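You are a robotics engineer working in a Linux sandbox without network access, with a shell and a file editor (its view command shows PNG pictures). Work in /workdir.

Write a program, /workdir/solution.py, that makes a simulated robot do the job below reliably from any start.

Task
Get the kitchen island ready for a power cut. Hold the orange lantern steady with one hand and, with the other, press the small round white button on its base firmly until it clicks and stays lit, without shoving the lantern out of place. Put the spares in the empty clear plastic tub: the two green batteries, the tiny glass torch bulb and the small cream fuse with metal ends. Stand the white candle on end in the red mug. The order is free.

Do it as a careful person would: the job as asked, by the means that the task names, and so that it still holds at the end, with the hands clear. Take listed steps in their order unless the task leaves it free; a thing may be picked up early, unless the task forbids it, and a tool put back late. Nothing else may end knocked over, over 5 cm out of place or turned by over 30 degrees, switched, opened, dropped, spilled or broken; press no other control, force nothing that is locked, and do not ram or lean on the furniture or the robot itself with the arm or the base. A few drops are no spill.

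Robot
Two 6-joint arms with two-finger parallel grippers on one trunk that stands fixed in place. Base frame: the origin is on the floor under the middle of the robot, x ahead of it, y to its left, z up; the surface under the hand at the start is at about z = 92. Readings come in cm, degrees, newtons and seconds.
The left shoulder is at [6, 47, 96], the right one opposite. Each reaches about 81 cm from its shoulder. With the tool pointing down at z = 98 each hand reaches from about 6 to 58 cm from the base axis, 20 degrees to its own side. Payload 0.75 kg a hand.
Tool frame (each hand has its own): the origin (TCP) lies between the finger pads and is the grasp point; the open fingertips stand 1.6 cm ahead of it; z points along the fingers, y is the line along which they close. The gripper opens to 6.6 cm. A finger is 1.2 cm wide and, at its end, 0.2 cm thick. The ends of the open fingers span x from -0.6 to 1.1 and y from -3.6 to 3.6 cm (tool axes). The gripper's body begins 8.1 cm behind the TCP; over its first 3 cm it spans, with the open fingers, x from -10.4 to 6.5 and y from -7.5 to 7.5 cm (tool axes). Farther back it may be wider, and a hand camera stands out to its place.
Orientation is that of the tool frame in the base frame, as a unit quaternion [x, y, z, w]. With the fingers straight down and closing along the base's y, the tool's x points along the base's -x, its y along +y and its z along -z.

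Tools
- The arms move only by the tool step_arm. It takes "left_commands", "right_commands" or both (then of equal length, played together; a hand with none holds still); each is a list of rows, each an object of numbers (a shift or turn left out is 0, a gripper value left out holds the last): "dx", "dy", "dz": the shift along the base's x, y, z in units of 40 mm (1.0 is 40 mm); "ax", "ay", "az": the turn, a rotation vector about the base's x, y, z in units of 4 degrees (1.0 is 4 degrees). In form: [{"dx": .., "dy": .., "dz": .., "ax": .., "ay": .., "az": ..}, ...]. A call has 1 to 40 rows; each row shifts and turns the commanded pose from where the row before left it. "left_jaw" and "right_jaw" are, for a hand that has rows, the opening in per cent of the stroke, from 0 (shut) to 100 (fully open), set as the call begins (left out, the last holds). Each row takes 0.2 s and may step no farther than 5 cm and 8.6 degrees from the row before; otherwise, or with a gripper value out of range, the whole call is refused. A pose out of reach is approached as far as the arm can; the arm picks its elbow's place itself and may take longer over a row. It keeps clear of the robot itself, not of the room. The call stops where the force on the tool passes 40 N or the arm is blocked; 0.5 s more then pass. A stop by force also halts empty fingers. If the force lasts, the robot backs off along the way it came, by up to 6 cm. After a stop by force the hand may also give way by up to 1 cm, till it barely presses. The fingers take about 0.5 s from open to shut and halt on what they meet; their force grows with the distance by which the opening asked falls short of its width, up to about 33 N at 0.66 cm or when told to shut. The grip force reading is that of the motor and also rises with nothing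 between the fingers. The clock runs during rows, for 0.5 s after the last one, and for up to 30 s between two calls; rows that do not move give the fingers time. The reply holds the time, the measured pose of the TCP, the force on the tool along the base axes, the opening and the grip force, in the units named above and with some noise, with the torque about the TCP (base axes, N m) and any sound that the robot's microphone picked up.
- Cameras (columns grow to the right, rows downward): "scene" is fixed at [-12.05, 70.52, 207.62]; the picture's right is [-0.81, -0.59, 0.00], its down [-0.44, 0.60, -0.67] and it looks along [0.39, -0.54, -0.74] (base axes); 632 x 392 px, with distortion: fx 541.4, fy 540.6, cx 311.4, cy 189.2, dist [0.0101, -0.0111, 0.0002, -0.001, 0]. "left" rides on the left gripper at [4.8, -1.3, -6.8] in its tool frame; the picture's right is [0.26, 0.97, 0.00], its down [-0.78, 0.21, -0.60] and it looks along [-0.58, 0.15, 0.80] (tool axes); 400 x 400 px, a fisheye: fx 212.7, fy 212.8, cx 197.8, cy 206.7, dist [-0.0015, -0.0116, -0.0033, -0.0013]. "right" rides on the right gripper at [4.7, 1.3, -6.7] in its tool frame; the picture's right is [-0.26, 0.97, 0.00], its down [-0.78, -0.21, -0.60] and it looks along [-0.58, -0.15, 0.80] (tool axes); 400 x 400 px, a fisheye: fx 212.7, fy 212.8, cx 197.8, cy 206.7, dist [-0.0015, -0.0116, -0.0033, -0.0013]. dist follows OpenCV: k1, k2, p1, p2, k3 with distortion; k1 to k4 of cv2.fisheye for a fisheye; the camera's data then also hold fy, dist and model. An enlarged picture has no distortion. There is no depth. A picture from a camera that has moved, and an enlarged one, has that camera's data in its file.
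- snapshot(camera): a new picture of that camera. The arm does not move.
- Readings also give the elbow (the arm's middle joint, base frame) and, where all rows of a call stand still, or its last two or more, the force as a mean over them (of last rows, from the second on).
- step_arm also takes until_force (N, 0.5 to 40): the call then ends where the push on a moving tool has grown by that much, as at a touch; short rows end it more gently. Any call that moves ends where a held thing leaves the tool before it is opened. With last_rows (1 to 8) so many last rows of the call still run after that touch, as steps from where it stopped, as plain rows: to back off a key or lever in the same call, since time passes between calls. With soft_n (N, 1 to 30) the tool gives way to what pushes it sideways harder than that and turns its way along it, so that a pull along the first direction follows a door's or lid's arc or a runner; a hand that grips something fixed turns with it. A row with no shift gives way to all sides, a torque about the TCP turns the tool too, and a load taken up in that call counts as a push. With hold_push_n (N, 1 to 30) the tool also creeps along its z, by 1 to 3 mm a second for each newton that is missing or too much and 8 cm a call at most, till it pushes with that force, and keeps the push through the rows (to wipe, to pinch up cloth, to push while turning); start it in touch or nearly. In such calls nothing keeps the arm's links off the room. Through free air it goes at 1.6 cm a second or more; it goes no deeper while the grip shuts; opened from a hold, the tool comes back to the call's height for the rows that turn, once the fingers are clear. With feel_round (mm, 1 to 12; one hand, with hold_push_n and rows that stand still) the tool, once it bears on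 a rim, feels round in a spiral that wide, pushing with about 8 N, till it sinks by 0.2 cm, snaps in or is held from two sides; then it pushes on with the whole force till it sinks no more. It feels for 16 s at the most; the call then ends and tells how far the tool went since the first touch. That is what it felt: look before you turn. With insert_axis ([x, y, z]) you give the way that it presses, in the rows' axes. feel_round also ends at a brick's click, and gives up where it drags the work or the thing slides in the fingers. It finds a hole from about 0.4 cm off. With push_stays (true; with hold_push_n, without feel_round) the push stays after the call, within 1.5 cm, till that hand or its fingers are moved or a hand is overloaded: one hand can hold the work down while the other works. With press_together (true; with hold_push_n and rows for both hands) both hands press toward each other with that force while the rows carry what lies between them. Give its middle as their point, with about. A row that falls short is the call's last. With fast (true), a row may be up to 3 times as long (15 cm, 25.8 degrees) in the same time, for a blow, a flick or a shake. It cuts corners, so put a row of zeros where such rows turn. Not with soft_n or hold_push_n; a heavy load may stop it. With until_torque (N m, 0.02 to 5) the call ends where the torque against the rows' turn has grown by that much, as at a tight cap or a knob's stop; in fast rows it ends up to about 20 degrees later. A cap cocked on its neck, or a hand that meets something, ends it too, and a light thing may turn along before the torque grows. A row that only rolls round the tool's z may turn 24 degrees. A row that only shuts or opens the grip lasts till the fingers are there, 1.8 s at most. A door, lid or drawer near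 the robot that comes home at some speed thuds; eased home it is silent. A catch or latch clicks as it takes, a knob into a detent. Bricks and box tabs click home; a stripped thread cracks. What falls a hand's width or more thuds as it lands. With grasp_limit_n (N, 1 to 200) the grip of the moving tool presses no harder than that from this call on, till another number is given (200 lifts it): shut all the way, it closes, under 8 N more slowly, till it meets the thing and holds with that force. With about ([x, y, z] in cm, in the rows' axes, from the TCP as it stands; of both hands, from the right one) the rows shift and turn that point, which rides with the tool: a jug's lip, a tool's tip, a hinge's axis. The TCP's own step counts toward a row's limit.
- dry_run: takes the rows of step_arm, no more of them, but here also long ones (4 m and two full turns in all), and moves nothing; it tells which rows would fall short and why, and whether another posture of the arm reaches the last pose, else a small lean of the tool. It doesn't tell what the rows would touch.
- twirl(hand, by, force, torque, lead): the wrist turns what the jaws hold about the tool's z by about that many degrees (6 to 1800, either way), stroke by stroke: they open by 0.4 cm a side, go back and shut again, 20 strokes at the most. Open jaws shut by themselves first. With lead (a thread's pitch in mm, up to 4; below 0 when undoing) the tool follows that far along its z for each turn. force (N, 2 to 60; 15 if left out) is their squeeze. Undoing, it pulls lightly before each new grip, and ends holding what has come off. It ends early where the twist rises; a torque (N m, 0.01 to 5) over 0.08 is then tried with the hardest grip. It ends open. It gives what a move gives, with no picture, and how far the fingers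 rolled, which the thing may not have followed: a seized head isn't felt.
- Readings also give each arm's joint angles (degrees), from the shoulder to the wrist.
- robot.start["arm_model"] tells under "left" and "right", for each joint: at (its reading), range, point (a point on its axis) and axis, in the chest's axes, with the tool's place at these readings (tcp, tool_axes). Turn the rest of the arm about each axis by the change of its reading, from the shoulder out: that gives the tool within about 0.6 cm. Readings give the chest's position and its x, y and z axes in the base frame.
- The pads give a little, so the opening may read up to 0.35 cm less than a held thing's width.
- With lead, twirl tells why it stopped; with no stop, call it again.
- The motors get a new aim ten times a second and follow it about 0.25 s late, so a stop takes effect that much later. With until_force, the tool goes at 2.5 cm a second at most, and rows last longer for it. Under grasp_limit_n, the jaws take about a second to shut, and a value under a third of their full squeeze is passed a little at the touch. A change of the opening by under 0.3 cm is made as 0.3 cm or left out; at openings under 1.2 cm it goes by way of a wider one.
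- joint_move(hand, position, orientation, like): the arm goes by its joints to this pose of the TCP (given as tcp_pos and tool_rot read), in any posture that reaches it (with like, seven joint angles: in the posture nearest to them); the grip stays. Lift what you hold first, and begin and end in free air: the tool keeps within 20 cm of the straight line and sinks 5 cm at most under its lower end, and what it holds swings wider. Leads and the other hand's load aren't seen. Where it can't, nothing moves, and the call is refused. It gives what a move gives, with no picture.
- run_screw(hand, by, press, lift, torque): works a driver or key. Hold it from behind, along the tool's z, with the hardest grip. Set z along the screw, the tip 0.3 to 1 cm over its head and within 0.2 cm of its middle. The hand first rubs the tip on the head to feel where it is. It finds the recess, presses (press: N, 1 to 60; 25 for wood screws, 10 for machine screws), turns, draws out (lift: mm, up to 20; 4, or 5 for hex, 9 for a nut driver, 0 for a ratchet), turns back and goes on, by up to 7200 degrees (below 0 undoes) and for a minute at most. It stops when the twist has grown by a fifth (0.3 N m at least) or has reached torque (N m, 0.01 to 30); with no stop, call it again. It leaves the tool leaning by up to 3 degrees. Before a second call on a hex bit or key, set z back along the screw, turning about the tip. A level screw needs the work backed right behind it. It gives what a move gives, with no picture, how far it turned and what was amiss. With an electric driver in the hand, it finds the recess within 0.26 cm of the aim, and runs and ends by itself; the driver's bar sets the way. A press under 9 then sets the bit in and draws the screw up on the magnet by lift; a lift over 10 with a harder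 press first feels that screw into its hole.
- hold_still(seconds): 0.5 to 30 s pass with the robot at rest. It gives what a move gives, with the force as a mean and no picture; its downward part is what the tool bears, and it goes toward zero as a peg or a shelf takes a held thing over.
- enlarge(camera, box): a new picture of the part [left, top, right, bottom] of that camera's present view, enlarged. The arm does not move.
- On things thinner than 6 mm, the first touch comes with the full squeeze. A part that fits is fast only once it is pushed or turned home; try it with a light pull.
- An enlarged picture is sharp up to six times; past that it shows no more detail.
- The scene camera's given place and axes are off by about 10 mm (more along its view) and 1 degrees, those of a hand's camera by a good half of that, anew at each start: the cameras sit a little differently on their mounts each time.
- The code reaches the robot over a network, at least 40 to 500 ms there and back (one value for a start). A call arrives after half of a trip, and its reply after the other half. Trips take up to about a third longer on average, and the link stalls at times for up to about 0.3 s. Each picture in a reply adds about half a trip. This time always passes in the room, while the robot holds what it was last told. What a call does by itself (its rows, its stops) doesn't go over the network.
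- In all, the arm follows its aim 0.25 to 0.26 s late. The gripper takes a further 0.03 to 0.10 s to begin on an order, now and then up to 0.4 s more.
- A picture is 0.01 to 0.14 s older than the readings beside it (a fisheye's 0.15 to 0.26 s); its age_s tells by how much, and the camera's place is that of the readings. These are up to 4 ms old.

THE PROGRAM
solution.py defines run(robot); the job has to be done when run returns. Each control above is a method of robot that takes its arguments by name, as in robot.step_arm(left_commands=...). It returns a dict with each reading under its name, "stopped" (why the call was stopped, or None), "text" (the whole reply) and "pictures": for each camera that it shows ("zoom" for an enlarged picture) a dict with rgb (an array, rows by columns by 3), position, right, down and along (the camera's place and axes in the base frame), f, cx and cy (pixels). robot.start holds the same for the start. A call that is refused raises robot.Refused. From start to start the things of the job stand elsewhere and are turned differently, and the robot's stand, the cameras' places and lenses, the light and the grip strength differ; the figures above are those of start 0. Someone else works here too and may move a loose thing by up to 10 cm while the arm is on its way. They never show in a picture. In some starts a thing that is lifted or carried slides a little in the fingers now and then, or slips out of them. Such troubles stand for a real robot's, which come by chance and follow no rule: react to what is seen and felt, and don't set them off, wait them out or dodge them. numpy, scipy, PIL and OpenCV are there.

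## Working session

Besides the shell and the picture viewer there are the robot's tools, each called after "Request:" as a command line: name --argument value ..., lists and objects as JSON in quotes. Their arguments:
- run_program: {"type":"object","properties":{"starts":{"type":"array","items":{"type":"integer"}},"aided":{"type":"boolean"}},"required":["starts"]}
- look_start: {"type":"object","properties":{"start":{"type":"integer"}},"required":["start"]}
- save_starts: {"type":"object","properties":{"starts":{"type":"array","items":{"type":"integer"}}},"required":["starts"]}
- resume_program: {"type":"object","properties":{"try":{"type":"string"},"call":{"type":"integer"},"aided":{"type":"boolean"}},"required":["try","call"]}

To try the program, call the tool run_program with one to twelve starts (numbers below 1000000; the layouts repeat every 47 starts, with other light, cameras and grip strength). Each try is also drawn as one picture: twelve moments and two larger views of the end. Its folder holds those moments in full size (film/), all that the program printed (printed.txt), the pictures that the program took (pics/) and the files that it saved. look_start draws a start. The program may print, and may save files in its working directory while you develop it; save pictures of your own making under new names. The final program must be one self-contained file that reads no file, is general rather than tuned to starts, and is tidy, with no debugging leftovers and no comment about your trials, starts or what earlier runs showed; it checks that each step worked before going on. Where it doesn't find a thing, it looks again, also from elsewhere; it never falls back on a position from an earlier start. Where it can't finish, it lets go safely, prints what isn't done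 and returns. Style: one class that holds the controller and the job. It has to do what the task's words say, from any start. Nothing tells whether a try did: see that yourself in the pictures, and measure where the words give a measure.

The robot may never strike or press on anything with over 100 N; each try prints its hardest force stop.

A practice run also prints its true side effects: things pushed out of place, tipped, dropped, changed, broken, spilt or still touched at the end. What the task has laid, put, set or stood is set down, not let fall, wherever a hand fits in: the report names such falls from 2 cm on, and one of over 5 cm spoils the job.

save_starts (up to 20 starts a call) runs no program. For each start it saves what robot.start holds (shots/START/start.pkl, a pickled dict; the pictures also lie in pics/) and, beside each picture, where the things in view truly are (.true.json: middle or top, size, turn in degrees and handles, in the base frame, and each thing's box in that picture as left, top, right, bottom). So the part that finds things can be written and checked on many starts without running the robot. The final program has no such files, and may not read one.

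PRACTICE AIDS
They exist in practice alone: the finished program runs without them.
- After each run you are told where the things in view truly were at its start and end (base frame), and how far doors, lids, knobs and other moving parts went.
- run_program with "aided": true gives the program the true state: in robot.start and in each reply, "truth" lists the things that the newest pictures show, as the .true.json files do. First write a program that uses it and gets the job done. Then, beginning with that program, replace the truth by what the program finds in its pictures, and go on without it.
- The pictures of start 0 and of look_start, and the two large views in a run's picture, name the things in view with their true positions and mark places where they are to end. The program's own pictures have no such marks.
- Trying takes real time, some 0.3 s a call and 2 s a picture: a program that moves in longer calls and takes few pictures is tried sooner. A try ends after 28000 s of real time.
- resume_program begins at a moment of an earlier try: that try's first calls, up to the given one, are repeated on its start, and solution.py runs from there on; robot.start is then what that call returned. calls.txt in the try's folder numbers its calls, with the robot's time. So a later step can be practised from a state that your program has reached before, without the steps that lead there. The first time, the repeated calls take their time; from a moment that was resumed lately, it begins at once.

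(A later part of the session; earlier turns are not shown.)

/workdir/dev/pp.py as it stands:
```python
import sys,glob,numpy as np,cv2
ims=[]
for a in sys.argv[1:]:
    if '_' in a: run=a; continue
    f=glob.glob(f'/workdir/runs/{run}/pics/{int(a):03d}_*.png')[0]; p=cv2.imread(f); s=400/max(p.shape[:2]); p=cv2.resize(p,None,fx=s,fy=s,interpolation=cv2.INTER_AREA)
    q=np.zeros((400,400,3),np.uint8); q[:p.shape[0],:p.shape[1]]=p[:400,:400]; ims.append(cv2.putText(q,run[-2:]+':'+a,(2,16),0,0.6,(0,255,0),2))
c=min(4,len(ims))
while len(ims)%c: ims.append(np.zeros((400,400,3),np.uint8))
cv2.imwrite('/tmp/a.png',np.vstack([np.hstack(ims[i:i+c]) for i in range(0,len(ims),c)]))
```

```bash
cd /workdir && cat src/50_see.py src/60_track.py
```

```text
    # -- seeing

    def mask_arms(self, view, own=None):
        """Marks the robot's arms as hiding the room, then takes the view's colour balance."""
        for arm in self.arms:
            q = self.joints(arm)
            load = arm.held.spheres if arm.held else np.zeros((0, 4))
            centres, radii = arm_spheres(arm, q, arm.opening, load)
            if arm is own:
                tcp, tool = self.pose(arm)
                for side in (-1, 1):
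                    paint(view.seen, project(view, tcp + finger_outline(side, arm.opening) @ tool.T), 0)
                first = len(radii) - len(load)
                centres, radii = np.vstack([centres[:8], centres[first:]]), np.r_[radii[:8], radii[first:]]
            for centre, radius in zip(centres, radii + 0.6 * (arm is not own)):
                if unit(centre - view.position) @ view.axes[:, 2] > 0.3:
                    paint(view.seen, project(view, ring(centre, centre - view.position, 1.15 * radius, 12)), 0)
        if view.model == "fisheye":
            rows, cols = np.indices(view.seen.shape)
            off_centre = np.hypot(cols - view.centre[0], rows - view.centre[1])
            view.seen[(off_centre > view.focal[0]) | (rows > view.centre[1] + 0.58 * view.focal[1])] = 0
        view.seen = grow(view.seen, -2)
        view.white = worktop_colour(view)
        return view

    def scene_picture(self, picture):
        return moved(make_view(picture), self.scene_error)

    def scene_view(self, points, detail=0.09):
        """One view of some points, joined from enlargements that resolve detail cm."""
        whole = self.scene_picture(self.robot.start["pictures"]["scene"])
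        size = np.array(whole.rgb.shape[1::-1])
        zoom = np.clip(np.median(length(points - whole.position)) / whole.focal[0] / detail, 1.2, 5.8)
        pixels = np.clip(project(whole, points.reshape(-1, 3)), 0, size - 1)
        pixels = pixels[((pixels > 0) & (pixels < size - 1)).all(1)]
        if not len(pixels):
            return None
        tile, low, high = size / zoom, pixels.min(0) - 2, pixels.max(0) + 2
        tiles = []
        for top in spaced(low[1], high[1], tile[1]):
            row = pixels[(pixels[:, 1] >= top) & (pixels[:, 1] <= top + tile[1]), 0]
            for left in spaced(row.min() - 2, row.max() + 2, tile[0]) if len(row) else ():
                corner = np.clip([left, top], 0, size - tile)
                box = np.round(np.r_[corner, corner + tile]).astype(int).tolist()
                tiles.append(self.scene_picture(self.call("enlarge", camera="scene", box=box)["pictures"]["zoom"]))
        return self.mask_arms(tiles[0] if len(tiles) == 1 else mosaic(tiles, whole))

    def hand_picture(self, arm, picture):
        """A hand camera's picture, placed where the camera is thought to be."""
        view = make_view(picture)
        view.read_axes, read_tool = view.axes, view.axes @ arm.lens_axes.T
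        view.motors = self.read_joints(arm, (view.position - read_tool @ arm.lens, read_tool))
        tcp, tool = self.pose(arm, view.motors + arm.offsets)
        view.position, view.axes = tcp + tool @ (arm.lens + arm.lens_error), tool @ arm.lens_axes
        view.arm, view.points = arm, None
        return self.mask_arms(view, arm)

    def magnified(self, view, point, radius):
        """An enlargement round a point of the view that a hand camera has just taken."""
        half = np.clip(radius * view.focal[0] / length(point - view.position), 34, 150)
        middle = np.clip(project(view, point), half, view.rgb.shape[0] - half)
        box = np.round(np.r_[middle - half, middle + half]).astype(int).tolist()
        zoom = make_view(self.call("enlarge", camera=view.arm.name, box=box)["pictures"]["zoom"])
        zoom.position, zoom.axes = view.position, view.axes @ view.read_axes.T @ zoom.axes
        return self.mask_arms(zoom, view.arm)

    def tool_of(self, view):
        """The tool's pose, from the pose of its camera."""
        tool = view.axes @ view.arm.lens_axes.T
        return view.position - tool @ (view.arm.lens + view.arm.lens_error), tool

    def learn_pose(self, view):
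        """Refits an arm's joint offsets to all its registered views, and keeps what the newest leaves over."""
        arm = view.arm
        arm.fixes.append((view.motors, *self.tool_of(view)))
        motors, tcps, tools = (np.array(part) for part in zip(*arm.fixes))

        def misfit(offsets):
            tcp, tool = forward(arm, motors + offsets)
            return np.hstack([tcps - tcp, turn_between(tool, tools)])

        arm.offsets = least_squares(lambda x: np.r_[(misfit(x) / POSE_SPREAD).ravel(), x / JOINT_SPREAD],
                                    arm.offsets, loss="soft_l1").x
        arm.slip = misfit(arm.offsets)[-1]

    def extend_chart(self, view):
        """Adds what a view shows of the grain where the chart has none yet."""
        found = grain(view)
        if found is not None:
            window, points, _, pattern, _ = found
            slope = 2.2 if view.model is None else 1.2
            steep = length((points - view.position)[..., :2]) < slope * (view.position[2] - TOP)
            blank = (self.chart[window] == 0) & (points[..., 0] > self.edge + 0.6)
            self.chart[window] = np.where(blank & steep, pattern, self.chart[window])

    def glance(self, arm):
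        return self.hand_picture(arm, self.call("snapshot", camera=arm.name)["pictures"][arm.name])

    def snap(self, arm):
        """Takes a hand picture and, where the chart allows, corrects the hand's pose by it."""
        view = self.glance(arm)
        fixed = register(self.chart, view, 1.0 if len(arm.fixes) > 2 else 2.5)
        if fixed is None:
            return view
        self.learn_pose(fixed)
        if fixed.position[2] > TOP + 14:
            self.extend_chart(fixed)
        return fixed

    def vantage(self, arm, point, distance, toward=-UP, slant=30, without=()):
        """A posture from which the hand camera sees a point well, looking roughly along toward, or None."""
        count = 2500
        rays = unit(toward + self.random.normal(0, np.radians(slant) / 1.5, (count, 3)))
        beside_fingers = unit(arm.lens_axes @ [0, -0.42, 1])
        tools = frame(rays, self.random.normal(size=(count, 3))) @ frame(beside_fingers, [0, 1.0, 0]).T
        lenses = point - rays * distance * self.random.uniform(0.9, 1.25, (count, 1))
        q, ease = self.postures(arm, lenses - tools @ arm.lens, tools)
        cost = length(rays - toward) * 60 / slant + effort(self.joints(arm), q) + 0.1 * np.maximum(12 - ease, 0)
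        sights = np.linspace(point - 2.5 * rays, lenses, 25, axis=1)
        order = np.argsort(cost)
        order = order[((ease > 2) & (clearance(sights, 0, self.standing(without)) > 0.7))[order]][:700]
        order = order[self.gap(arm, q[order], self.solids(arm)) > 3] if len(order) else order
        return q[order[0]] if len(order) else None

    def look_at(self, arm, point, distance, **options):
        """Brings a hand camera to see a point and takes a picture, or gives None."""
        for _ in range(2):
            posture = self.vantage(arm, point, distance, **options)
            path = None if posture is None else self.route(arm, posture)
            if path is not None:
                self.travel(arm, posture, path)
                return self.snap(arm)
        return None

    # -- the first survey

    def survey(self):
        """Charts the worktop, calibrates the cameras and finds the things."""
        glimpses = [self.hand_picture(arm, self.robot.start["pictures"][arm.name]) for arm in self.arms]
        for arm in self.arms:
            folded = self.rest_posture(arm)
            self.drive(arm, [np.r_[self.joints(arm)[0], folded[1:]], folded])
        scene = self.scene_view(plane_grid(WORK_LOW, (WORK_HIGH - WORK_LOW).astype(int) // 2 + 1, cell=2))
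        self.edge = front_edge(scene)
        self.extend_chart(scene)
        self.things = list(filter(None, [self.detect("lantern", [scene])]))
        views = [register(self.chart, view, 3.0) for view in glimpses]
        for arm, glimpse, first in zip(self.arms, glimpses, views[:]):
            if first is not None:
                self.learn_pose(first)
            own = [glimpse]
            for inward, aside in ((18, 42), (17, 22), (9, 6)):
                spot = at_height([self.edge + inward, aside * np.sign(arm.shoulder[1])], 0)
                own.append(self.look_at(arm, spot, 30))
            self.calibrate_friction(arm)
            self.park(arm)
            own = [view for view in own if view is not None]
            self.calibrate_lens(arm, own)
            views += own[1:]
        self.take_stock(self.calibrate_scene(scene, [view for view in views if view and view.points is not None]))

    def calibrate_lens(self, arm, views):
        """Finds where the hand camera truly sits on its hand."""
        for _ in range(3):
            in_tool = [SimpleNamespace(**{**vars(view), "position": arm.lens, "axes": arm.lens_axes}) for view in views]
            error = camera_offset(in_tool, arm.opening)
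            if error is not None:
                arm.lens_error = error
                return
            spot = at_height([self.edge + 8, arm.shoulder[1] * self.random.uniform(0.7, 1.1)], 0)
            views = list(filter(None, views + [self.look_at(arm, spot, 18)]))
        raise Setback(f"the {arm.name} camera does not show the fingertips")

    def calibrate_scene(self, scene, views):
        """Fits the scene camera's pose to the hand views, redraws the chart and gives all views anew."""
        picks = [np.linspace(0, len(view.points) - 1, 40).astype(int) for view in views]

        def placed(values):
            camera, result = moved(scene, values[:6]), []
            for i, view in enumerate(views):
                arm, first = view.arm, 6 + 6 * (view.arm is self.arms[1])
                tcp, tool = forward(arm, view.motors + values[first:first + 6])
                rays = (view.points[picks[i]] - scene.position) @ scene.axes @ camera.axes.T
                lens = SimpleNamespace(**{**vars(view), "position": tcp + tool @ (arm.lens + arm.lens_error),
                                          "axes": tool @ arm.lens_axes})
                result.append((moved(lens, values[18 + 6 * i:24 + 6 * i]),
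                               camera.position + rays * (TOP - camera.position[2]) / rays[:, 2:]))
            return result

        spread = np.r_[np.ones(6), JOINT_SPREAD, JOINT_SPREAD, np.tile(POSE_SPREAD, len(views))]

        def misfit(values):
            errors = [project(view, points) - view.pixels[pick] for (view, points), pick in zip(placed(values), picks)]
            return np.r_[np.ravel(errors) / 0.7, values / spread]

        start = np.r_[np.zeros(6), self.arms[0].offsets, self.arms[1].offsets, np.zeros(6 * len(views))]
        values = least_squares(misfit, start, method="lm", x_scale=spread, max_nfev=12 * len(start)).x
        self.scene_error = values[:6]
        scene, views = moved(scene, values[:6]), [view for view, _ in placed(values)]
        self.chart[:], self.edge = 0, front_edge(scene)
        for arm in self.arms:
            arm.fixes = []
        for view in [scene] + views:
            self.extend_chart(view)
        for view in views:
            self.learn_pose(view)
        return [scene] + views

    # -- keeping track of the things

    def known(self, kind):
        """The first thing of a kind that is known and not yet where it belongs, or None."""
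        return next((thing for thing in self.things if thing.kind.endswith(kind) and not thing.home), None)

    def missing(self, kind):
        """Whether a thing of a kind is neither known to stand somewhere nor in a hand."""
        things = self.things + [arm.held.thing for arm in self.arms if arm.held]
        return sum(thing.kind.endswith(kind) for thing in things) < (2 if kind == "battery" else 1)

    def contents(self, kind):
        """The things that have been put in the tub or the mug."""
        return [thing for thing in self.things
                if thing.home and kind == ("mug" if thing.kind.endswith("candle") else "tub")]

    def unhidden(self, views, without=(), point=None):
        """Views in which the known things, or those in front of a point, count as unseen."""
        return [hiding(view, [thing for thing in self.besides(without) if point is None or thing.kind == "battery"
                              or length(thing.centre - view.position) < length(point - view.position) + 3])
                for view in views]

    def detect(self, kind, views, point=None, reach=13.0, without=()):
        """Finds a thing of a kind, besides the known ones, near a point or anywhere. Gives None if there is none."""
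        deepest = self.edge + FREE_DEPTH + (0 if kind == "tub" else 5)      # the glasses at the back look like a tub
        low, high = np.array([self.edge - 1, WORK_LOW[1]]), np.array([deepest, WORK_HIGH[1]])
        if point is not None:
            low, high = np.maximum(low, point[:2] - reach), np.minimum(high, point[:2] + reach)
        taken = [cylinder(*on(thing, part[:2]), part[2])
                 for thing in self.besides(without) for part in SHAPES[thing.kind]]
        if not views or (high - low).min() < 1:
            return None
        views = self.unhidden(views, without)
        thing = likeliest(kind, views, low, high, lambda at: clearance(at[..., None, :], 0, taken) > 0.4, self.random)
        if thing is None or thing.score < ENOUGH[kind]:
            return None
        if kind == "lantern" and facing_evidence(thing, views) < 0:
            thing.yaw = wrap(thing.yaw + 180)
        return thing

    def sight(self, kind, views, point, **options):
        """Like detect, but finds a battery whether it stands or lies."""
        shapes = ("battery", "lying battery") if kind.endswith("battery") else (kind,)
        found = [self.detect(shape, views, point, **options) for shape in shapes]
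        views = self.unhidden(views, options.get("without", ()))
        return max(filter(None, found), default=None,
                   key=lambda thing: agreement(thing, views) + 0.1 * (thing.kind == "battery"))

    def take_stock(self, views):
        """Finds all things in the views of the survey."""
        self.things = []
        for kind in ("lantern", "mug", "battery", "battery", "tub", "candle", "fuse", "bulb"):
            self.things += filter(None, [self.detect(kind, views)])

    def review(self, view=None):
        """Notes where a tall thing has been moved to, by a view or a new one of the scene camera."""
        view = view or self.mask_arms(self.scene_picture(self.call("snapshot", camera="scene")["pictures"]["scene"]))
        for thing in self.things:
            if thing.kind in ("lantern", "mug", "battery") and not thing.home:
                if settle(thing, [view], 0.5, self.random).score < 0.6 * ENOUGH[thing.kind]:
                    found = self.detect(thing.kind, [view], thing.centre, without=[thing])
                    if found and found.score > 1.25 * ENOUGH[thing.kind] and length(found.centre - thing.centre) > 2.5:
                        thing.centre, thing.yaw = found.centre, found.yaw

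    def search(self, kind):
        """Looks for a thing that is missing: where it was last seen, and then ever more widely."""
        last, views = self.last_seen.get(kind), []
        spots = [] if last is None else [last] * 2
        spots += [at_height([self.edge + self.random.uniform(8, 22), y], 0) for y in (20, -5, 42, -30, -50, 8, -18, 30)]
        for count, spot in enumerate(spots):
            near = last if count < 2 else None
            for arm in sorted(self.arms, key=lambda arm: length(arm.shoulder - spot))[:1 + (count == 1)]:
                self.park(self.other(arm))
                toward = unit(spot - arm.shoulder + self.random.normal(0, 25, 3) - 90 * UP)
                views += filter(None, [self.look_at(arm, spot, 27, toward=toward)])
            if count in (0, 2):
                self.park(arm)
                corner, size = (WORK_LOW, WORK_HIGH - WORK_LOW) if near is None else (near[:2] - 13, np.full(2, 26))
                views += filter(None, [self.scene_view(plane_grid(corner, size.astype(int) // 2 + 1, cell=2))])
            thing = self.sight(kind, views, near)
            if thing:
                thing.credit = 2 * (last is not None and length(thing.centre - last) < 1.5)
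                for content in self.contents(kind):
                    content.centre = content.centre + thing.centre - last
                self.things.append(thing)
                return
        self.vain_searches.append(kind)

    def obtain(self, kind):
        """A thing of a kind that is yet to be dealt with. It is searched for if none is known."""
        if not self.known(kind) and self.vain_searches.count(kind) < 3:
            self.search(kind)
        if not self.known(kind):
            raise Setback(f"no {kind} is to be seen")
        return self.known(kind)

    def find_obstacles(self):
        """Searches for the missing ones of the things that a hand could knock against."""
        for kind in TALL:
            while self.missing(kind) and kind not in self.vain_searches:
                self.search(kind)

    def forget(self, thing):
        self.things, self.last_seen[thing.kind.split()[-1]] = self.besides([thing]), thing.centre

    def confirm(self, thing, views):
        """Corrects a thing's pose by close views. It is a setback if they do not show it there."""
        inside = self.contents("tub") if thing.kind == "tub" else []
        views = self.unhidden(filter(None, views), [thing] + inside, thing.centre)
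        found = settle(thing, views, 0.7, self.random, both_ends=len(views) > 1)
        if found.score > 0.8 * ENOUGH[thing.kind] and length(found.centre - thing.centre) < 2.5:
            thing.centre, thing.yaw = found.centre, found.yaw
        elif thing.credit:
            thing.credit -= 1
        else:
            self.forget(thing)
            raise Setback(f"the {thing.kind} does not show where it was")

    def overview(self, thing):
        """An enlargement of a thing from the scene camera."""
        reach, height = size_of(thing.kind)[1] + 3, max(part[3][2] for part in LOOKS[thing.kind]) + 2
        corners = [[x, y, z] for x in (-reach, reach) for y in (-reach, reach) for z in (0, height)]
        return self.scene_view(thing.centre + corners, detail=0.13)

    def look_at_end(self, candle, side):
        """A view of one end of the candle from somewhere above, and an enlargement of that end."""
        tip = on(candle, [8 * side, 0, 1.05])
        arm = min(self.arms, key=lambda arm: length(arm.shoulder - tip))
        self.park(self.other(arm))
        view = self.look_at(arm, tip, 15, toward=unit(self.random.normal(-UP, 0.2)), slant=20, without=[candle])
        if view is None:
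            raise Setback("the candle's end cannot be seen")
        self.confirm(candle, [view])
        return view, self.magnified(view, on(candle, [8 * side, 0, 1.05]), 2.8)

    def find_wick(self, candle):
        """Looks at both ends of the candle until the wick shows, and makes the candle's x axis point to it."""
        clarity = np.zeros(2)
        for _ in range(4):
            views, ends = zip(*[self.look_at_end(candle, side) for side in (1, -1)])
            self.confirm(candle, views)
            clarity += [wick_contrast(end, on(candle, [8 * side, 0, 1.05]), side * heading(candle.yaw))
                        for end, side in zip(ends, (1, -1))]
            if clarity.max() > 0.08 + 2 * clarity.min():
                break
        candle.yaw = wrap(candle.yaw + 180 * (clarity[1] > clarity[0]))
```

```bash
cd /workdir && cat src/80_lantern.py; cat dev/full.py; ls dev; ls runs/033_start8008/pics | grep png | tr '\n' ' '
```

```text
    # -- the lantern

    def plan_press(self, lantern, count=30000):
        """The cheapest way to hold the lantern, at some pose, with one hand and press its button with the other."""
        others = self.standing([self.known("lantern")]) + [MAST]
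        body, plans = thing_solids(lantern), []
        for presser in self.arms:
            holder = self.other(presser)
            tcp, tool, cost = presses(lantern, self.random, count)
            way, reach = self.reach_costs(presser, tcp, tool, 5 * heading(lantern.yaw - 90), strength=6)
            solids = others + [eased(part, on(lantern, BUTTON)) for part in body]
            cost = self.with_gaps(presser, way, cost + reach, solids, 0, most=count // 6)
            best = cost.argmin()
            if np.isfinite(cost[best]):
                presser_solids = [solid for q in way[[0, -1], best] for solid in arm_solids(presser, q)]
                holds = self.rate_grasps(holder, lantern, others + body + presser_solids,
                                         strength=3, count=count // 3 + 3000, lifting=False)
                if len(holds.cost):
                    hold = among(holds, holds.cost.argmin())
                    plans.append(SimpleNamespace(presser=presser, tool=tool[best], posture=way[-1, best],
                                                 grasp=hold, cost=cost[best] + hold.cost))
        return cheapest(plans)

    def plan_shift(self, lantern, goal):
        """The cheapest clear way for the lantern to a pose: the poses along it, where it may rest, and its lift.

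        It needs no lift for a turn, which can take it a little way too.
        """
        solids = self.standing([lantern]) + [lambda p: p[..., 0] - self.edge + 8]
        shift, swing, plans = goal.centre - lantern.centre, wrap(goal.yaw - lantern.yaw), []
        for swing in (swing, swing - 360 * np.sign(swing))[:1 + (abs(swing) > 100)]:
            share = np.linspace(0, 1, int(max(length(shift), abs(swing) / 6)) + 2)
            centres, yaws = lantern.centre + share[:, None] * shift, lantern.yaw + share * swing
            rooms = {lift: room_for("lantern", centres + 0.8 * lift * UP, about(2, yaws), solids) for lift in (0, 2, 7)}
            needed, slides = min(1.0, rooms[0][0] - 0.2, rooms[0][-1] - 0.2), length(shift) < 0.8 + abs(swing) / 40
            plans += [SimpleNamespace(centres=centres, yaws=yaws, rests=rooms[0] > needed, lift=lift,
                                      cost=abs(swing) / 90 + 0.8 * length(shift) + 1.5 * lift)
                      for lift in rooms if rooms[lift].min() > needed and (lift or slides)]
        return cheapest(plans)

    def pressing_pose(self, lantern):
        """The pose, as near to its own as may be, at which the lantern can be held and its button reached."""
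        plan = self.plan_press(lantern)
        best, least = lantern, plan.cost - 5 + 3 * self.misses if plan else np.inf
        distances = np.r_[np.zeros(40), np.sort(self.random.uniform(1, 22, 1200))]
        yaws = np.r_[np.linspace(0, 360, 40, endpoint=False), self.random.uniform(0, 360, 1200)]
        shifts = distances[:, None] * heading(self.random.uniform(0, 360, len(yaws)))
        centres = (self.lantern_place or lantern).centre + shifts
        reaches = np.array([length(centres + 10 * heading(yaws - 90) - arm.shoulder) for arm in self.arms])
        holds = np.array([length(centres - arm.shoulder) for arm in self.arms[::-1]])
        room = room_for("lantern", centres, about(2, yaws), self.standing([lantern]))
        likely = (room > 1) & (centres[:, 0] > self.edge + 6.5) & ((reaches < 76) & (holds < 74)).any(0)
        for i in np.flatnonzero(likely):
            if 0.8 * distances[i] + 3 > least:
                break
            goal = make_thing("lantern", centres[i], yaws[i])
            shift = self.plan_shift(lantern, goal)
            plan = shift and shift.cost + 2.5 < least and self.plan_press(goal, 2400)
            if plan and plan.cost + shift.cost + 1 < least:
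                cost = plan.cost + shift.cost + self.toil(lantern, shift)
                best, least = (goal, cost) if cost < least else (best, least)
        return best

    def toil(self, lantern, shift):
        """What the strokes cost that take the lantern all along a way. It is infinite if the arms cannot do so."""
        first, total = 0, 0.0
        while first < len(shift.yaws) - 1:
            stroke = cheapest(self.plan_stroke(arm, lantern, shift, first) for arm in self.arms)
            if stroke is None or total > 15:
                return np.inf
            first, total = stroke.last, total + 0.15 * stroke.cost * (stroke.last - first)
        return total

    def plan_stroke(self, arm, lantern, shift, first=0):
        """The grasp with which an arm takes the lantern farthest and most easily along its way, from a step on."""
        solids, count = self.solids(arm, [lantern]), len(shift.yaws)
        start = make_thing("lantern", shift.centres[first], shift.yaws[first])
        grasp = self.rate_grasps(arm, start, solids + thing_solids(start), count=2500)
        q, going = grasp.way[:, 0], np.arange(len(grasp.cost))
        strain, costs = np.zeros(len(going)), np.full((count, len(going)), np.inf)
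        for step in range(first, count):
            facing = about(2, shift.yaws[step])
            tcp, tool = shift.centres[step] + grasp.tcp[going] @ facing.T, facing @ grasp.tool[going]
            lifted, down, away = (self.solve(arm, tcp + offset, tool, np.sign(q[:, 4]))
                                  for offset in (shift.lift * UP, 0, grasp.back[going] @ facing.T))
            able = (comfort(arm, lifted) > 0) & (lifted[:, 2] - arm.crook > 34) & (np.abs(lifted - q).max(1) < 25)
            able[able] = self.gap(arm, lifted[able], solids, GRIPS["lantern"][1]) > 1.5
            strain[going] = np.maximum(strain[going], np.exp((62 + 25 * (shift.lift > 0) - lifted[:, 2]) / 12))
            if shift.rests[step] and step > first:
                ends = going[able & (np.minimum(comfort(arm, down), comfort(arm, away)) > 0)]
                costs[step, ends] = (5 + grasp.cost + 6 * grasp.tool[:, 2, 1] ** 2 + strain)[ends] / (step - first)
            q, going = lifted[able], going[able]
        costs[-1] *= 0.7
        if not np.isfinite(costs).any():
            return None
        last, best = np.unravel_index(costs.argmin(), costs.shape)
        return SimpleNamespace(arm=arm, grasp=among(grasp, best), last=last, cost=costs[last, best])

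    def see_lantern(self):
        """Follows the lantern with the scene camera. Its score tells how well it shows."""
        lantern = self.obtain("lantern")
        view = self.overview(lantern)
        found = settle(settle(lantern, [view], 1.5, self.random), [view], 0.5, self.random)
        anew = self.detect("lantern", [view], lantern.centre, without=[lantern])
        if anew and anew.score > found.score + 0.07:
            found = anew
        if found.score > ENOUGH["lantern"]:
            lantern.centre, lantern.yaw = found.centre, found.yaw
        lantern.score = found.score
        return lantern

    def take_handle(self, arm, lantern, grasp):
        """Grips the lantern's handle, and gives the lantern's pose as that hand sees it."""
        planned = lantern.centre
        self.approach(arm, lantern, grasp)
        if length(self.see_lantern().centre - planned) > 1.5:
            raise Setback("the lantern has been moved")
        seen = settle(lantern, [self.glance(arm)], 0.5, self.random, free_height=True)
        if max(lantern.score, 1.4 * seen.score) < ENOUGH["lantern"]:
            raise Setback("the lantern does not show where it was")
        if length(seen.centre - lantern.centre) > 1.3:
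            seen = lantern
        self.lantern_place = self.lantern_place or make_thing("lantern", lantern.centre, lantern.yaw)
        self.close_in(arm, seen, grasp)
        self.grip(arm, lantern, grasp)
        return seen

    def move_lantern(self, goal, within):
        """Brings the lantern by its handle to within some cm of a pose, in as many strokes as it takes."""
        for strokes in range(8):
            lantern = self.see_lantern()
            apart, askew = length(goal.centre - lantern.centre), abs(wrap(goal.yaw - lantern.yaw))
            if apart < within + 0.15 * strokes and askew < 10 + strokes:
                return lantern
            shift = self.plan_shift(lantern, goal)
            stroke = shift and cheapest(self.plan_stroke(arm, lantern, shift) for arm in self.arms)
            if stroke:
                self.stroke(lantern, shift, stroke)
            elif apart < 3:     # too far away to be lifted, it may yet be turned nearly where it stands
                goal = make_thing("lantern", 0.75 * goal.centre + 0.25 * lantern.centre, goal.yaw)
            else:
                raise Setback("there is no way to move the lantern")
        raise Setback("the lantern does not come to its place")

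    def stroke(self, lantern, shift, stroke):
        """Takes up most of the lantern's weight, moves it some steps along its way and lets go of it."""
        arm, steps = stroke.arm, slice(stroke.last + 1)
        lever = about(2, self.take_handle(arm, lantern, stroke.grasp).yaw) @ stroke.grasp.tcp
        (tcp, tool), turns = self.pose(arm), about(2, shift.yaws[steps] - shift.yaws[0])
        tcps = tcp - lever + turns @ lever + shift.centres[steps] - shift.centres[0] + shift.lift * UP
        self.bear(arm, RELIEF * UP, self.joints(arm))
        if shift.lift:
            self.glide(arm, tcps[0], tool, pace=0.4)
        path = self.solve(arm, tcps, turns @ tool, np.sign(self.joints(arm)[4]))
        self.drive(arm, path[1:], pace=0.4 if shift.lift else 0.9)
        if shift.lift:
            self.glide(arm, tcps[-1] + (1.2 - shift.lift) * UP, turns[-1] @ tool, within=0.3, pace=0.4)
        self.check_grip(arm)
        self.let_go_of_handle(arm)
        self.park(arm)

    def let_go_of_handle(self, arm):
        """Rests the lantern on the worktop where it is and takes the hand away."""
        grasp, (tcp, tool) = arm.held.grasp, self.pose(arm)
        rest = np.r_[tcp[:2], self.pose(arm, arm.held.posture)[0][2]]
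        if tcp[2] > rest[2] + 0.3:
            self.drive(arm, self.line(arm, self.joints(arm), rest, tool), pace=0.4)
        self.bear(arm, np.zeros(3), self.joints(arm))
        tcp, tool = self.pose(arm)
        arm.way_out = tcp + tool @ grasp.tool.T @ grasp.back, tool
        self.release(arm, GRIPS["lantern"][1])
        self.withdraw(arm)

    def find_button(self, arm, lantern, tool):
        """Brings a shut hand close before the button, locating that from two views on the way."""
        button, views = make_thing("button", lantern.centre, lantern.yaw), []
        inward = heading(lantern.yaw + 90)
        for back, spread in ((2.2, 0.9), (1.5, 0.5)):
            views.append(self.glance(arm))
            button = settle(button, views, spread, self.random, free_height=True)
            if button.score < ENOUGH["button"]:
                raise Setback("the button does not show")
            tcp = on(button, BUTTON) - touch_points(tool, inward)
            arm.way_out = tcp - 5 * inward, tool
            self.glide(arm, tcp - back * inward, tool, within=0.25)
        return tcp, inward

    def push_button(self, arm, tcp, inward):
        """Feeds a fingertip forward until the button clicks, presses it home and eases off again."""
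        tool, holder = self.pose(arm)[1], self.other(arm)
        for back in (1.0, 0.5):
            self.drive(arm, self.line(arm, self.joints(arm), tcp - back * inward, tool), pace=0.5)
        pushed, gained, deepest, steps = 0.0, 1.0, 1.4, 30
        while steps and (self.clicked or pushed < 24):
            q, (here, facing) = self.joints(arm), self.pose(arm)
            depth = (here - tcp) @ inward
            aside = here - tcp - depth * inward
            if length(aside) > 0.8 or depth > deepest:
                break
            step = self.solve(arm, here - 0.4 * aside + 0.2 * (gained > 0.06) * inward, facing, np.sign(q[4])) - q
            if gained <= 0.06:
                step, pushed = step + joint_torques(arm, q, 2 * inward) / STIFFNESS, pushed + 2
            if pushed > 10 and not self.clicked:
                self.bear(holder, holder.burden - 2 * UP, holder.held.posture)
            self.shift_aim(arm, arm.aim + step)
            gained, steps = (self.pose(arm)[0] - here) @ inward, steps - 1
            if self.clicked:
                deepest, steps = min(deepest, depth + gained + 0.3), min(steps, 4)
        self.shift_aim(arm, self.aim_for(arm, self.joints(arm)))

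    def light_lantern(self):
        """Holds the lantern down by its handle and presses its button with the other hand."""
        if self.clicked:
            return
        lantern = self.move_lantern(self.pressing_pose(self.see_lantern()), within=1.6)
        plan = self.plan_press(lantern)
        if plan is None:
            raise Setback("the hands cannot reach both handle and button")
        presser, holder = plan.presser, self.other(plan.presser)
        self.set_jaw(presser, 0)
        self.take_handle(holder, lantern, plan.grasp)
        self.misses += 1
        self.travel(presser, plan.posture)
        self.bear(holder, -12 * UP, holder.held.posture)
        self.push_button(presser, *self.find_button(presser, lantern, plan.tool))
        self.withdraw(presser)
        self.let_go_of_handle(holder)
        if not self.clicked:
            raise Setback("the button did not click")

    def restore_lantern(self):
        """Puts the lantern back as it stood, if it had to be turned or moved."""
        if self.lantern_place:
            self.move_lantern(self.lantern_place, within=1.0)
import sys,shutil; sys.path.insert(0,'/workdir/dev')
import trace_job, harness
def run(robot):
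    shutil.copy('/workdir/dev/job.py','job.py')
    harness.main(robot, lambda r: trace_job.Traced(r).run())
__pycache__
aid.py
aims.py
ba0.py
ba1.py
base.py
build.sh
calls.py
data.py
edges.pkl
edit.py
evalfind.py
exp_lantern1.py
feas.py
feas2.py
feas3.py
feas4.py
final_v1.py
full.py
grip.py
harness.py
job.py
lan.py
lant.py
lantern_only.py
lastpics.py
m.png
montage.py
o.txt
owed.py
phantom.py
pics.py
pp.py
press.py
reach.py
reg0.py
rel.py
replay.py
show.sh
showsurvey.py
stiff.py
tab.py
trace_job.py
truth.py
tubs.py
verdict.py
why.py
000_left.png 000_right.png 000_scene.png 003_zoom.png 004_zoom.png 005_zoom.png 006_zoom.png 009_left.png 012_left.png 014_left.png 022_right.png 025_right.png 027_right.png 036_scene.png 040_left.png 042_left.png 052_left.png 053_zoom.png 066_left.png 069_zoom.png 071_scene.png 074_left.png 076_left.png 083_left.png 084_zoom.png 099_left.png 102_zoom.png 104_scene.png 107_left.png 111_left.png 123_scene.png 125_left.png 128_zoom.png 130_left.png 132_left.png 140_left.png 141_zoom.png 153_left.png 156_zoom.png 158_scene.png 162_left.png 165_left.png 169_scene.png 171_left.png 173_zoom.png 176_left.png 178_left.png 184_left.png 196_scene.png 199_left.png 201_left.png 208_left.png 209_zoom.png 227_left.png 229_zoom.png 231_scene.png 233_right.png 234_zoom.png 236_right.png 237_zoom.png 240_right.png 244_right.png 251_right.png 252_zoom.png 266_right.png 268_zoom.png 270_scene.png 271_zoom.png 272_zoom.png 276_zoom.png 277_right.png 287_left.png 289_left.png 316_scene.png 317_zoom.png 319_scene.png 
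```

```bash
cd /workdir && python3 dev/pp.py 033_start8008 99 140 153 208 227 && cp /tmp/a.png /tmp/b.png; cat dev/harness.py dev/trace_job.py dev/replay.py dev/verdict.py | head -260; df -h /workdir | tail -1; ls runs | cut -c1-3 | uniq -c | tail -12
```

```text
"""Development only: records every call, and replays records."""
import pickle, sys, time, traceback, contextlib, numpy as np
np.set_printoptions(suppress=True,linewidth=200,precision=2)
class Recorder:
    def __init__(s,robot): s._r=robot; s.start=robot.start; s.Refused=robot.Refused; s.log=[('start',{},robot.start)]; s.t=0
    def __getattr__(s,name):
        if name[0]=='_': raise AttributeError(name)
        def call(**k):
            try: r=getattr(s._r,name)(**k)
            except s.Refused as e: s.log.append((name,k,{'refused':str(e)})); print('   REFUSED',name,e); raise
            s.log.append((name,k,r)); s.t=r.get('time',s.t)
            if r.get('stopped'): print('   STOPPED',len(s.log)-1,r['stopped'])
            for a in r:
                if 'sound' in a or 'hear' in a: print('   SOUND',len(s.log)-1,a,r[a])
            return r
        return call
class End(BaseException): pass
class Replay:
    class Refused(Exception): pass
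    def __init__(s,run,stop=None): s.log=pickle.load(open(run+'/log.pkl','rb')); s.start=s.log[0][2]; s.n=0; s.stop=stop or len(s.log)
    def __getattr__(s,name):
        if name[0]=='_': raise AttributeError(name)
        def call(**k):
            s.n+=1
            if s.n>=min(s.stop,len(s.log)): raise End('end')
            n,kk,r=s.log[s.n]
            if n!=name: raise End(f'diverged at {s.n}: {name} vs {n}')
            if 'refused' in r: raise s.Refused(r['refused'])
            return r
        return call
def main(robot,body):
    rec=Recorder(robot); t0=time.time()
    with open('log.txt','w',buffering=1) as f, contextlib.redirect_stdout(f):
        try: body(rec)
        except End as e: print('ABORTED',e); err='aborted'
        except Exception: traceback.print_exc(file=f); err=traceback.format_exc()[-300:]
        else: err=''
        print('real time',round(time.time()-t0),'cpu',round(time.process_time()))
    pickle.dump(rec.log,open('log.pkl','wb'))
    if err: print(err)
"""Development only: a job that logs what it does, beside the truth where there is one."""
import sys,time,pickle; sys.path.insert(0,'/workdir/dev')
import job
from job import *
import harness, aid
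def name(x):
    if isinstance(x,SimpleNamespace): return getattr(x,'kind',None) or getattr(x,'name','*')
    return x if isinstance(x,(str,int,float)) else '.'
def brief(t): return f'{t.kind}({t.centre[0]:.1f},{t.centre[1]:.1f},{t.centre[2]-TOP:.1f},{t.yaw:.0f})'
class Traced(PowerCutJob):
    depth=0; truth=[]; raw=[]
    def say(s,*a): print(f'{len(s.robot.log)-1:4d} {s.robot.t:6.0f}s'+' '*s.depth,*a)
    def call(s,control,**k):
        if s.robot.t>1500: raise harness.End('time cap')
        r=super().call(control,**k)
        if r.get('truth') and r.get('pictures'): s.raw=r['truth']; s.truth=aid.from_truth(r['truth'])
        return r
    def force(s,arm): return np.array(s.reply.get(arm.name+'_mean force',s.reply[arm.name+'_ft_force']))
    def true(s,thing):
        T=[t for t in s.truth if t.kind==thing.kind.split()[-1]]
        if not T: return '-'
        t=min(T,key=lambda t:length(t.centre-thing.centre)); d=thing.centre-t.centre
        return f'err({d[0]:.1f},{d[1]:.1f},{wrap(thing.yaw-t.yaw):.0f}) z{t.z-TOP:.1f} t{t.tilt}'
    def confirm(s,thing,views,**k):
        b=brief(thing)
        try: super().confirm(thing,views,**k)
        finally: s.say('confirm',b,'->',brief(thing),f'{s.score:.2f}','reg' if getattr(views[0],'points',None) is not None else 'UNREG',s.true(thing))
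    def take_stock(s,views):
        super().take_stock(views); s.truth=aid.from_truth(s.robot.start.get('truth',[]))
        s.say('stock',len(views),'views; edge',s.edge,'scene',s.scene_error)
        for t in s.things: s.say('  ',brief(t),f'{t.score:.2f}',s.true(t))
        for v in views: v.cues={}
        pickle.dump(dict(views=views,edge=s.edge,things=s.things),open('survey.pkl','wb'))
    def set_jaw(s,arm,opening,*a):
        w=super().set_jaw(arm,opening,*a); p,R=s.pose(arm); s.say('jaw',arm.name,opening,'->',w,'F',s.reply[arm.name+'_finger_force'],'tip',p+R@TIP-TOP*UP,'z',R[:,2],'q',s.joints(arm).round(0)); return w
    def detect(s,kind,*a,**k):
        t=super().detect(kind,*a,**k)
        if s.depth>2 or s.robot.t>70: s.say('detect',kind,t and (brief(t),round(t.score,2),s.true(t)))
        return t
    def plan_place(s,arm,thing,grasp,target,**k):
        p=super().plan_place(arm,thing,grasp,target,**k)
        s.say('plan',arm.name,len(grasp.cost),'grasps ->',name(target),p and f'{p.cost:.1f} at {p.origin-TOP*UP} z {p.tool[:,2]} roll {p.grasp.tool[2,1]:.2f}'); return p
    def lower(s,arm,tcp,*a,**k):
        h=super().lower(arm,tcp,*a,**k); s.say('lowered',s.pose(arm)[0]-tcp,'width',s.width(arm)); return h
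def wrapped(m):
    f=getattr(Traced,m)
    def g(s,*a,**k):
        s.say(m,*[name(x) for x in a]); s.depth+=1
        try: return f(s,*a,**k)
        finally: s.depth-=1
    setattr(Traced,m,g)
for m in 'deliver pick put take take_handle release find_wick check_delivery unload recover stroke light_lantern restore_lantern press hold'.split():
    if hasattr(Traced,m): wrapped(m)
_settle=job.settle
def settle(*a,**k):
    t=_settle(*a,**k)
    if sys._getframe(1).f_code.co_name=='confirm': Traced.score=t.score
    return t
job.settle=settle
_w=job.wick_contrast
def wick(*a): c=_w(*a); print('      wick',round(float(c),3)); return c
job.wick_contrast=wick
def after(m,text):
    f=getattr(Traced,m)
    def g(s,*a,**k):
        r=f(s,*a,**k); t=text(s,r,*a)
        if t: s.say(m,t)
        return r
    setattr(Traced,m,g)
def lantern_truth(s):
    if 'truth' not in s.robot.start: return ''
    s.call('snapshot',camera='scene')
    return str([(t['centre'],t.get('yaw'),t.get('tilt')) for t in s.raw if 'wind-up' in t['name']]+[t['now'] for t in s.raw if 'switch' in t['name']])
after('pressing_pose',lambda s,r,L:brief(L)+' -> '+brief(r))
after('plan_press',lambda s,r,L,*a:None if a else r and f'{r.presser.name} {r.cost:.1f} push {heading(L.yaw+90)@r.tool} q {r.posture.round(0)} hold z {r.grasp.tool[:,2]} q {r.grasp.way[0].round(0)}' or 'none')
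after('plan_stroke',lambda s,r,arm,L,sh,*a:not a and r and f'{arm.name} {r.last}/{len(sh.yaws)-1} lift {sh.lift} cost {r.cost:.1f} y_z {r.grasp.tool[2,1]:.2f}')
after('find_button',lambda s,r,arm,L,tool:f'{(r[0]+touch_points(tool,r[1])-on(L,BUTTON))@about(2,L.yaw)} '+lantern_truth(s))
after('let_go_of_handle',lambda s,r,arm:lantern_truth(s))
after('bear',lambda s,r,arm,f,q:f'{f} moved {s.pose(arm)[0]-s.pose(arm,q)[0]} F {s.force(arm)} '+lantern_truth(s))
_pb=Traced.push_button
def push_button(s,arm,tcp,inward):
    R=about(2,bearing(inward)-90)
    def shift_aim(a,aim):
        r=PowerCutJob.shift_aim(s,a,aim); s.say('  push',(s.pose(a)[0]-tcp)@R,'F',(s.force(a)@R).round(0),'heard',r.get('heard'),lantern_truth(s) if s.clicked or r.get('heard') else ''); return r
    s.shift_aim=shift_aim
    try: _pb(s,arm,tcp,inward)
    finally: del s.shift_aim
Traced.push_button=push_button
_sl=Traced.let_go_of_handle
def let_go_of_handle(s,arm): s.say('before set down',lantern_truth(s),s.width(arm)); _sl(s,arm)
Traced.let_go_of_handle=let_go_of_handle
after('see_lantern',lambda s,r:brief(r)+f' {r.score:.2f} '+s.true(r))
after('take_handle',lambda s,r,*a:'seen '+brief(r)+f' {r.score:.2f} '+lantern_truth(s))
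def report(s,trouble):
    import traceback
    s.say('SETBACK',trouble)
    if not isinstance(trouble,(Setback,s.robot.Refused)): traceback.print_exc(file=sys.stdout)
Traced.report=report
after('shows_inside',lambda s,r,t,c,v:f'{brief(t)} {r} '+s.true(t))
after('route',lambda s,r,arm,*a:'NONE' if r is None else len(r)>2 and f'{len(r)} legs')
"""Replays a run with the job.py stored in its folder; keeps the views given to detect/confirm for experiments."""
import sys,pickle,importlib.util,io,contextlib,os
sys.path.insert(0,'/workdir/dev')
run=os.path.abspath(sys.argv[1]); spec=importlib.util.spec_from_file_location('job',run+'/job.py'); job=importlib.util.module_from_spec(spec); sys.modules['job']=job; spec.loader.exec_module(job)
import trace_job,harness,copy
from types import SimpleNamespace
os.chdir('/tmp'); cases=[]
def bare(v): return v and SimpleNamespace(**{k:({} if k=='cues' else x) for k,x in vars(v).items() if k!='arm'})
class R(trace_job.Traced):
    def keep(s,what,kind,views,point,k):
        cases.append(dict(n=len(s.robot.log)-1,what=what,kind=kind,views=[bare(v) for v in views],point=point,reach=k.get('reach'),
            things=copy.deepcopy(s.besides(k.get('without',()))),left_out=copy.deepcopy(list(k.get('without',()))),edge=s.edge,truth=copy.deepcopy(s.truth)))
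    def sight(s,kind,views,point,**k): s.keep('sight',kind,views,point,k); return super().sight(kind,views,point,**k)
    def confirm(s,thing,views,**k): s.keep('confirm',thing.kind,views,thing.centre,dict(without=[thing])); return super().confirm(thing,views,**k)
    def magnified(s,view,point,radius):
        z=super().magnified(view,point,radius); s.keep('wick','candle',[view,z],point,{}); return z
rec=harness.Recorder(harness.Replay(run,int(sys.argv[2]) if len(sys.argv)>2 else None))
with contextlib.redirect_stdout(io.StringIO()):
    try: R(rec).run(); e='done'
    except harness.End as x: e=x
print(e,len(cases),'cases'); pickle.dump(cases,open(run+'/cases.pkl','wb'))
import sys,pickle,glob,numpy as np
for run in sorted(sum([glob.glob('/workdir/runs/'+a+'*') for a in sys.argv[1:]],[])):
    log=pickle.load(open(run+'/log.pkl','rb')); last={}; t=0
    for i,(m,k,r) in enumerate(log):
        t=r.get('time',t)
        if r.get('pictures'):
            for x in r.get('truth',[]): last[x['name']]=(x,t)
    tub=last['food tub'][0]; a=np.radians(tub['yaw']); R=np.array([[np.cos(a),-np.sin(a)],[np.sin(a),np.cos(a)]]); out=run.split('/')[-1]+f' end {t:.0f}'
    for n in('cartridge fuse','torch bulb'):
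        x,tt=last[n]; d=(np.array(x['centre'][:2])-tub['centre'][:2])@R; out+=f' | {n[-4:]} {d.round(1)} z{x["centre"][2]-92:.1f} @{tt:.0f}'
    print(out)
/dev/vda        252G   16G   66G  20% /
      6 022
      4 023
      8 024
     10 025
      8 026
     12 027
     12 028
     12 029
     12 030
     12 031
      5 032
     12 033
```

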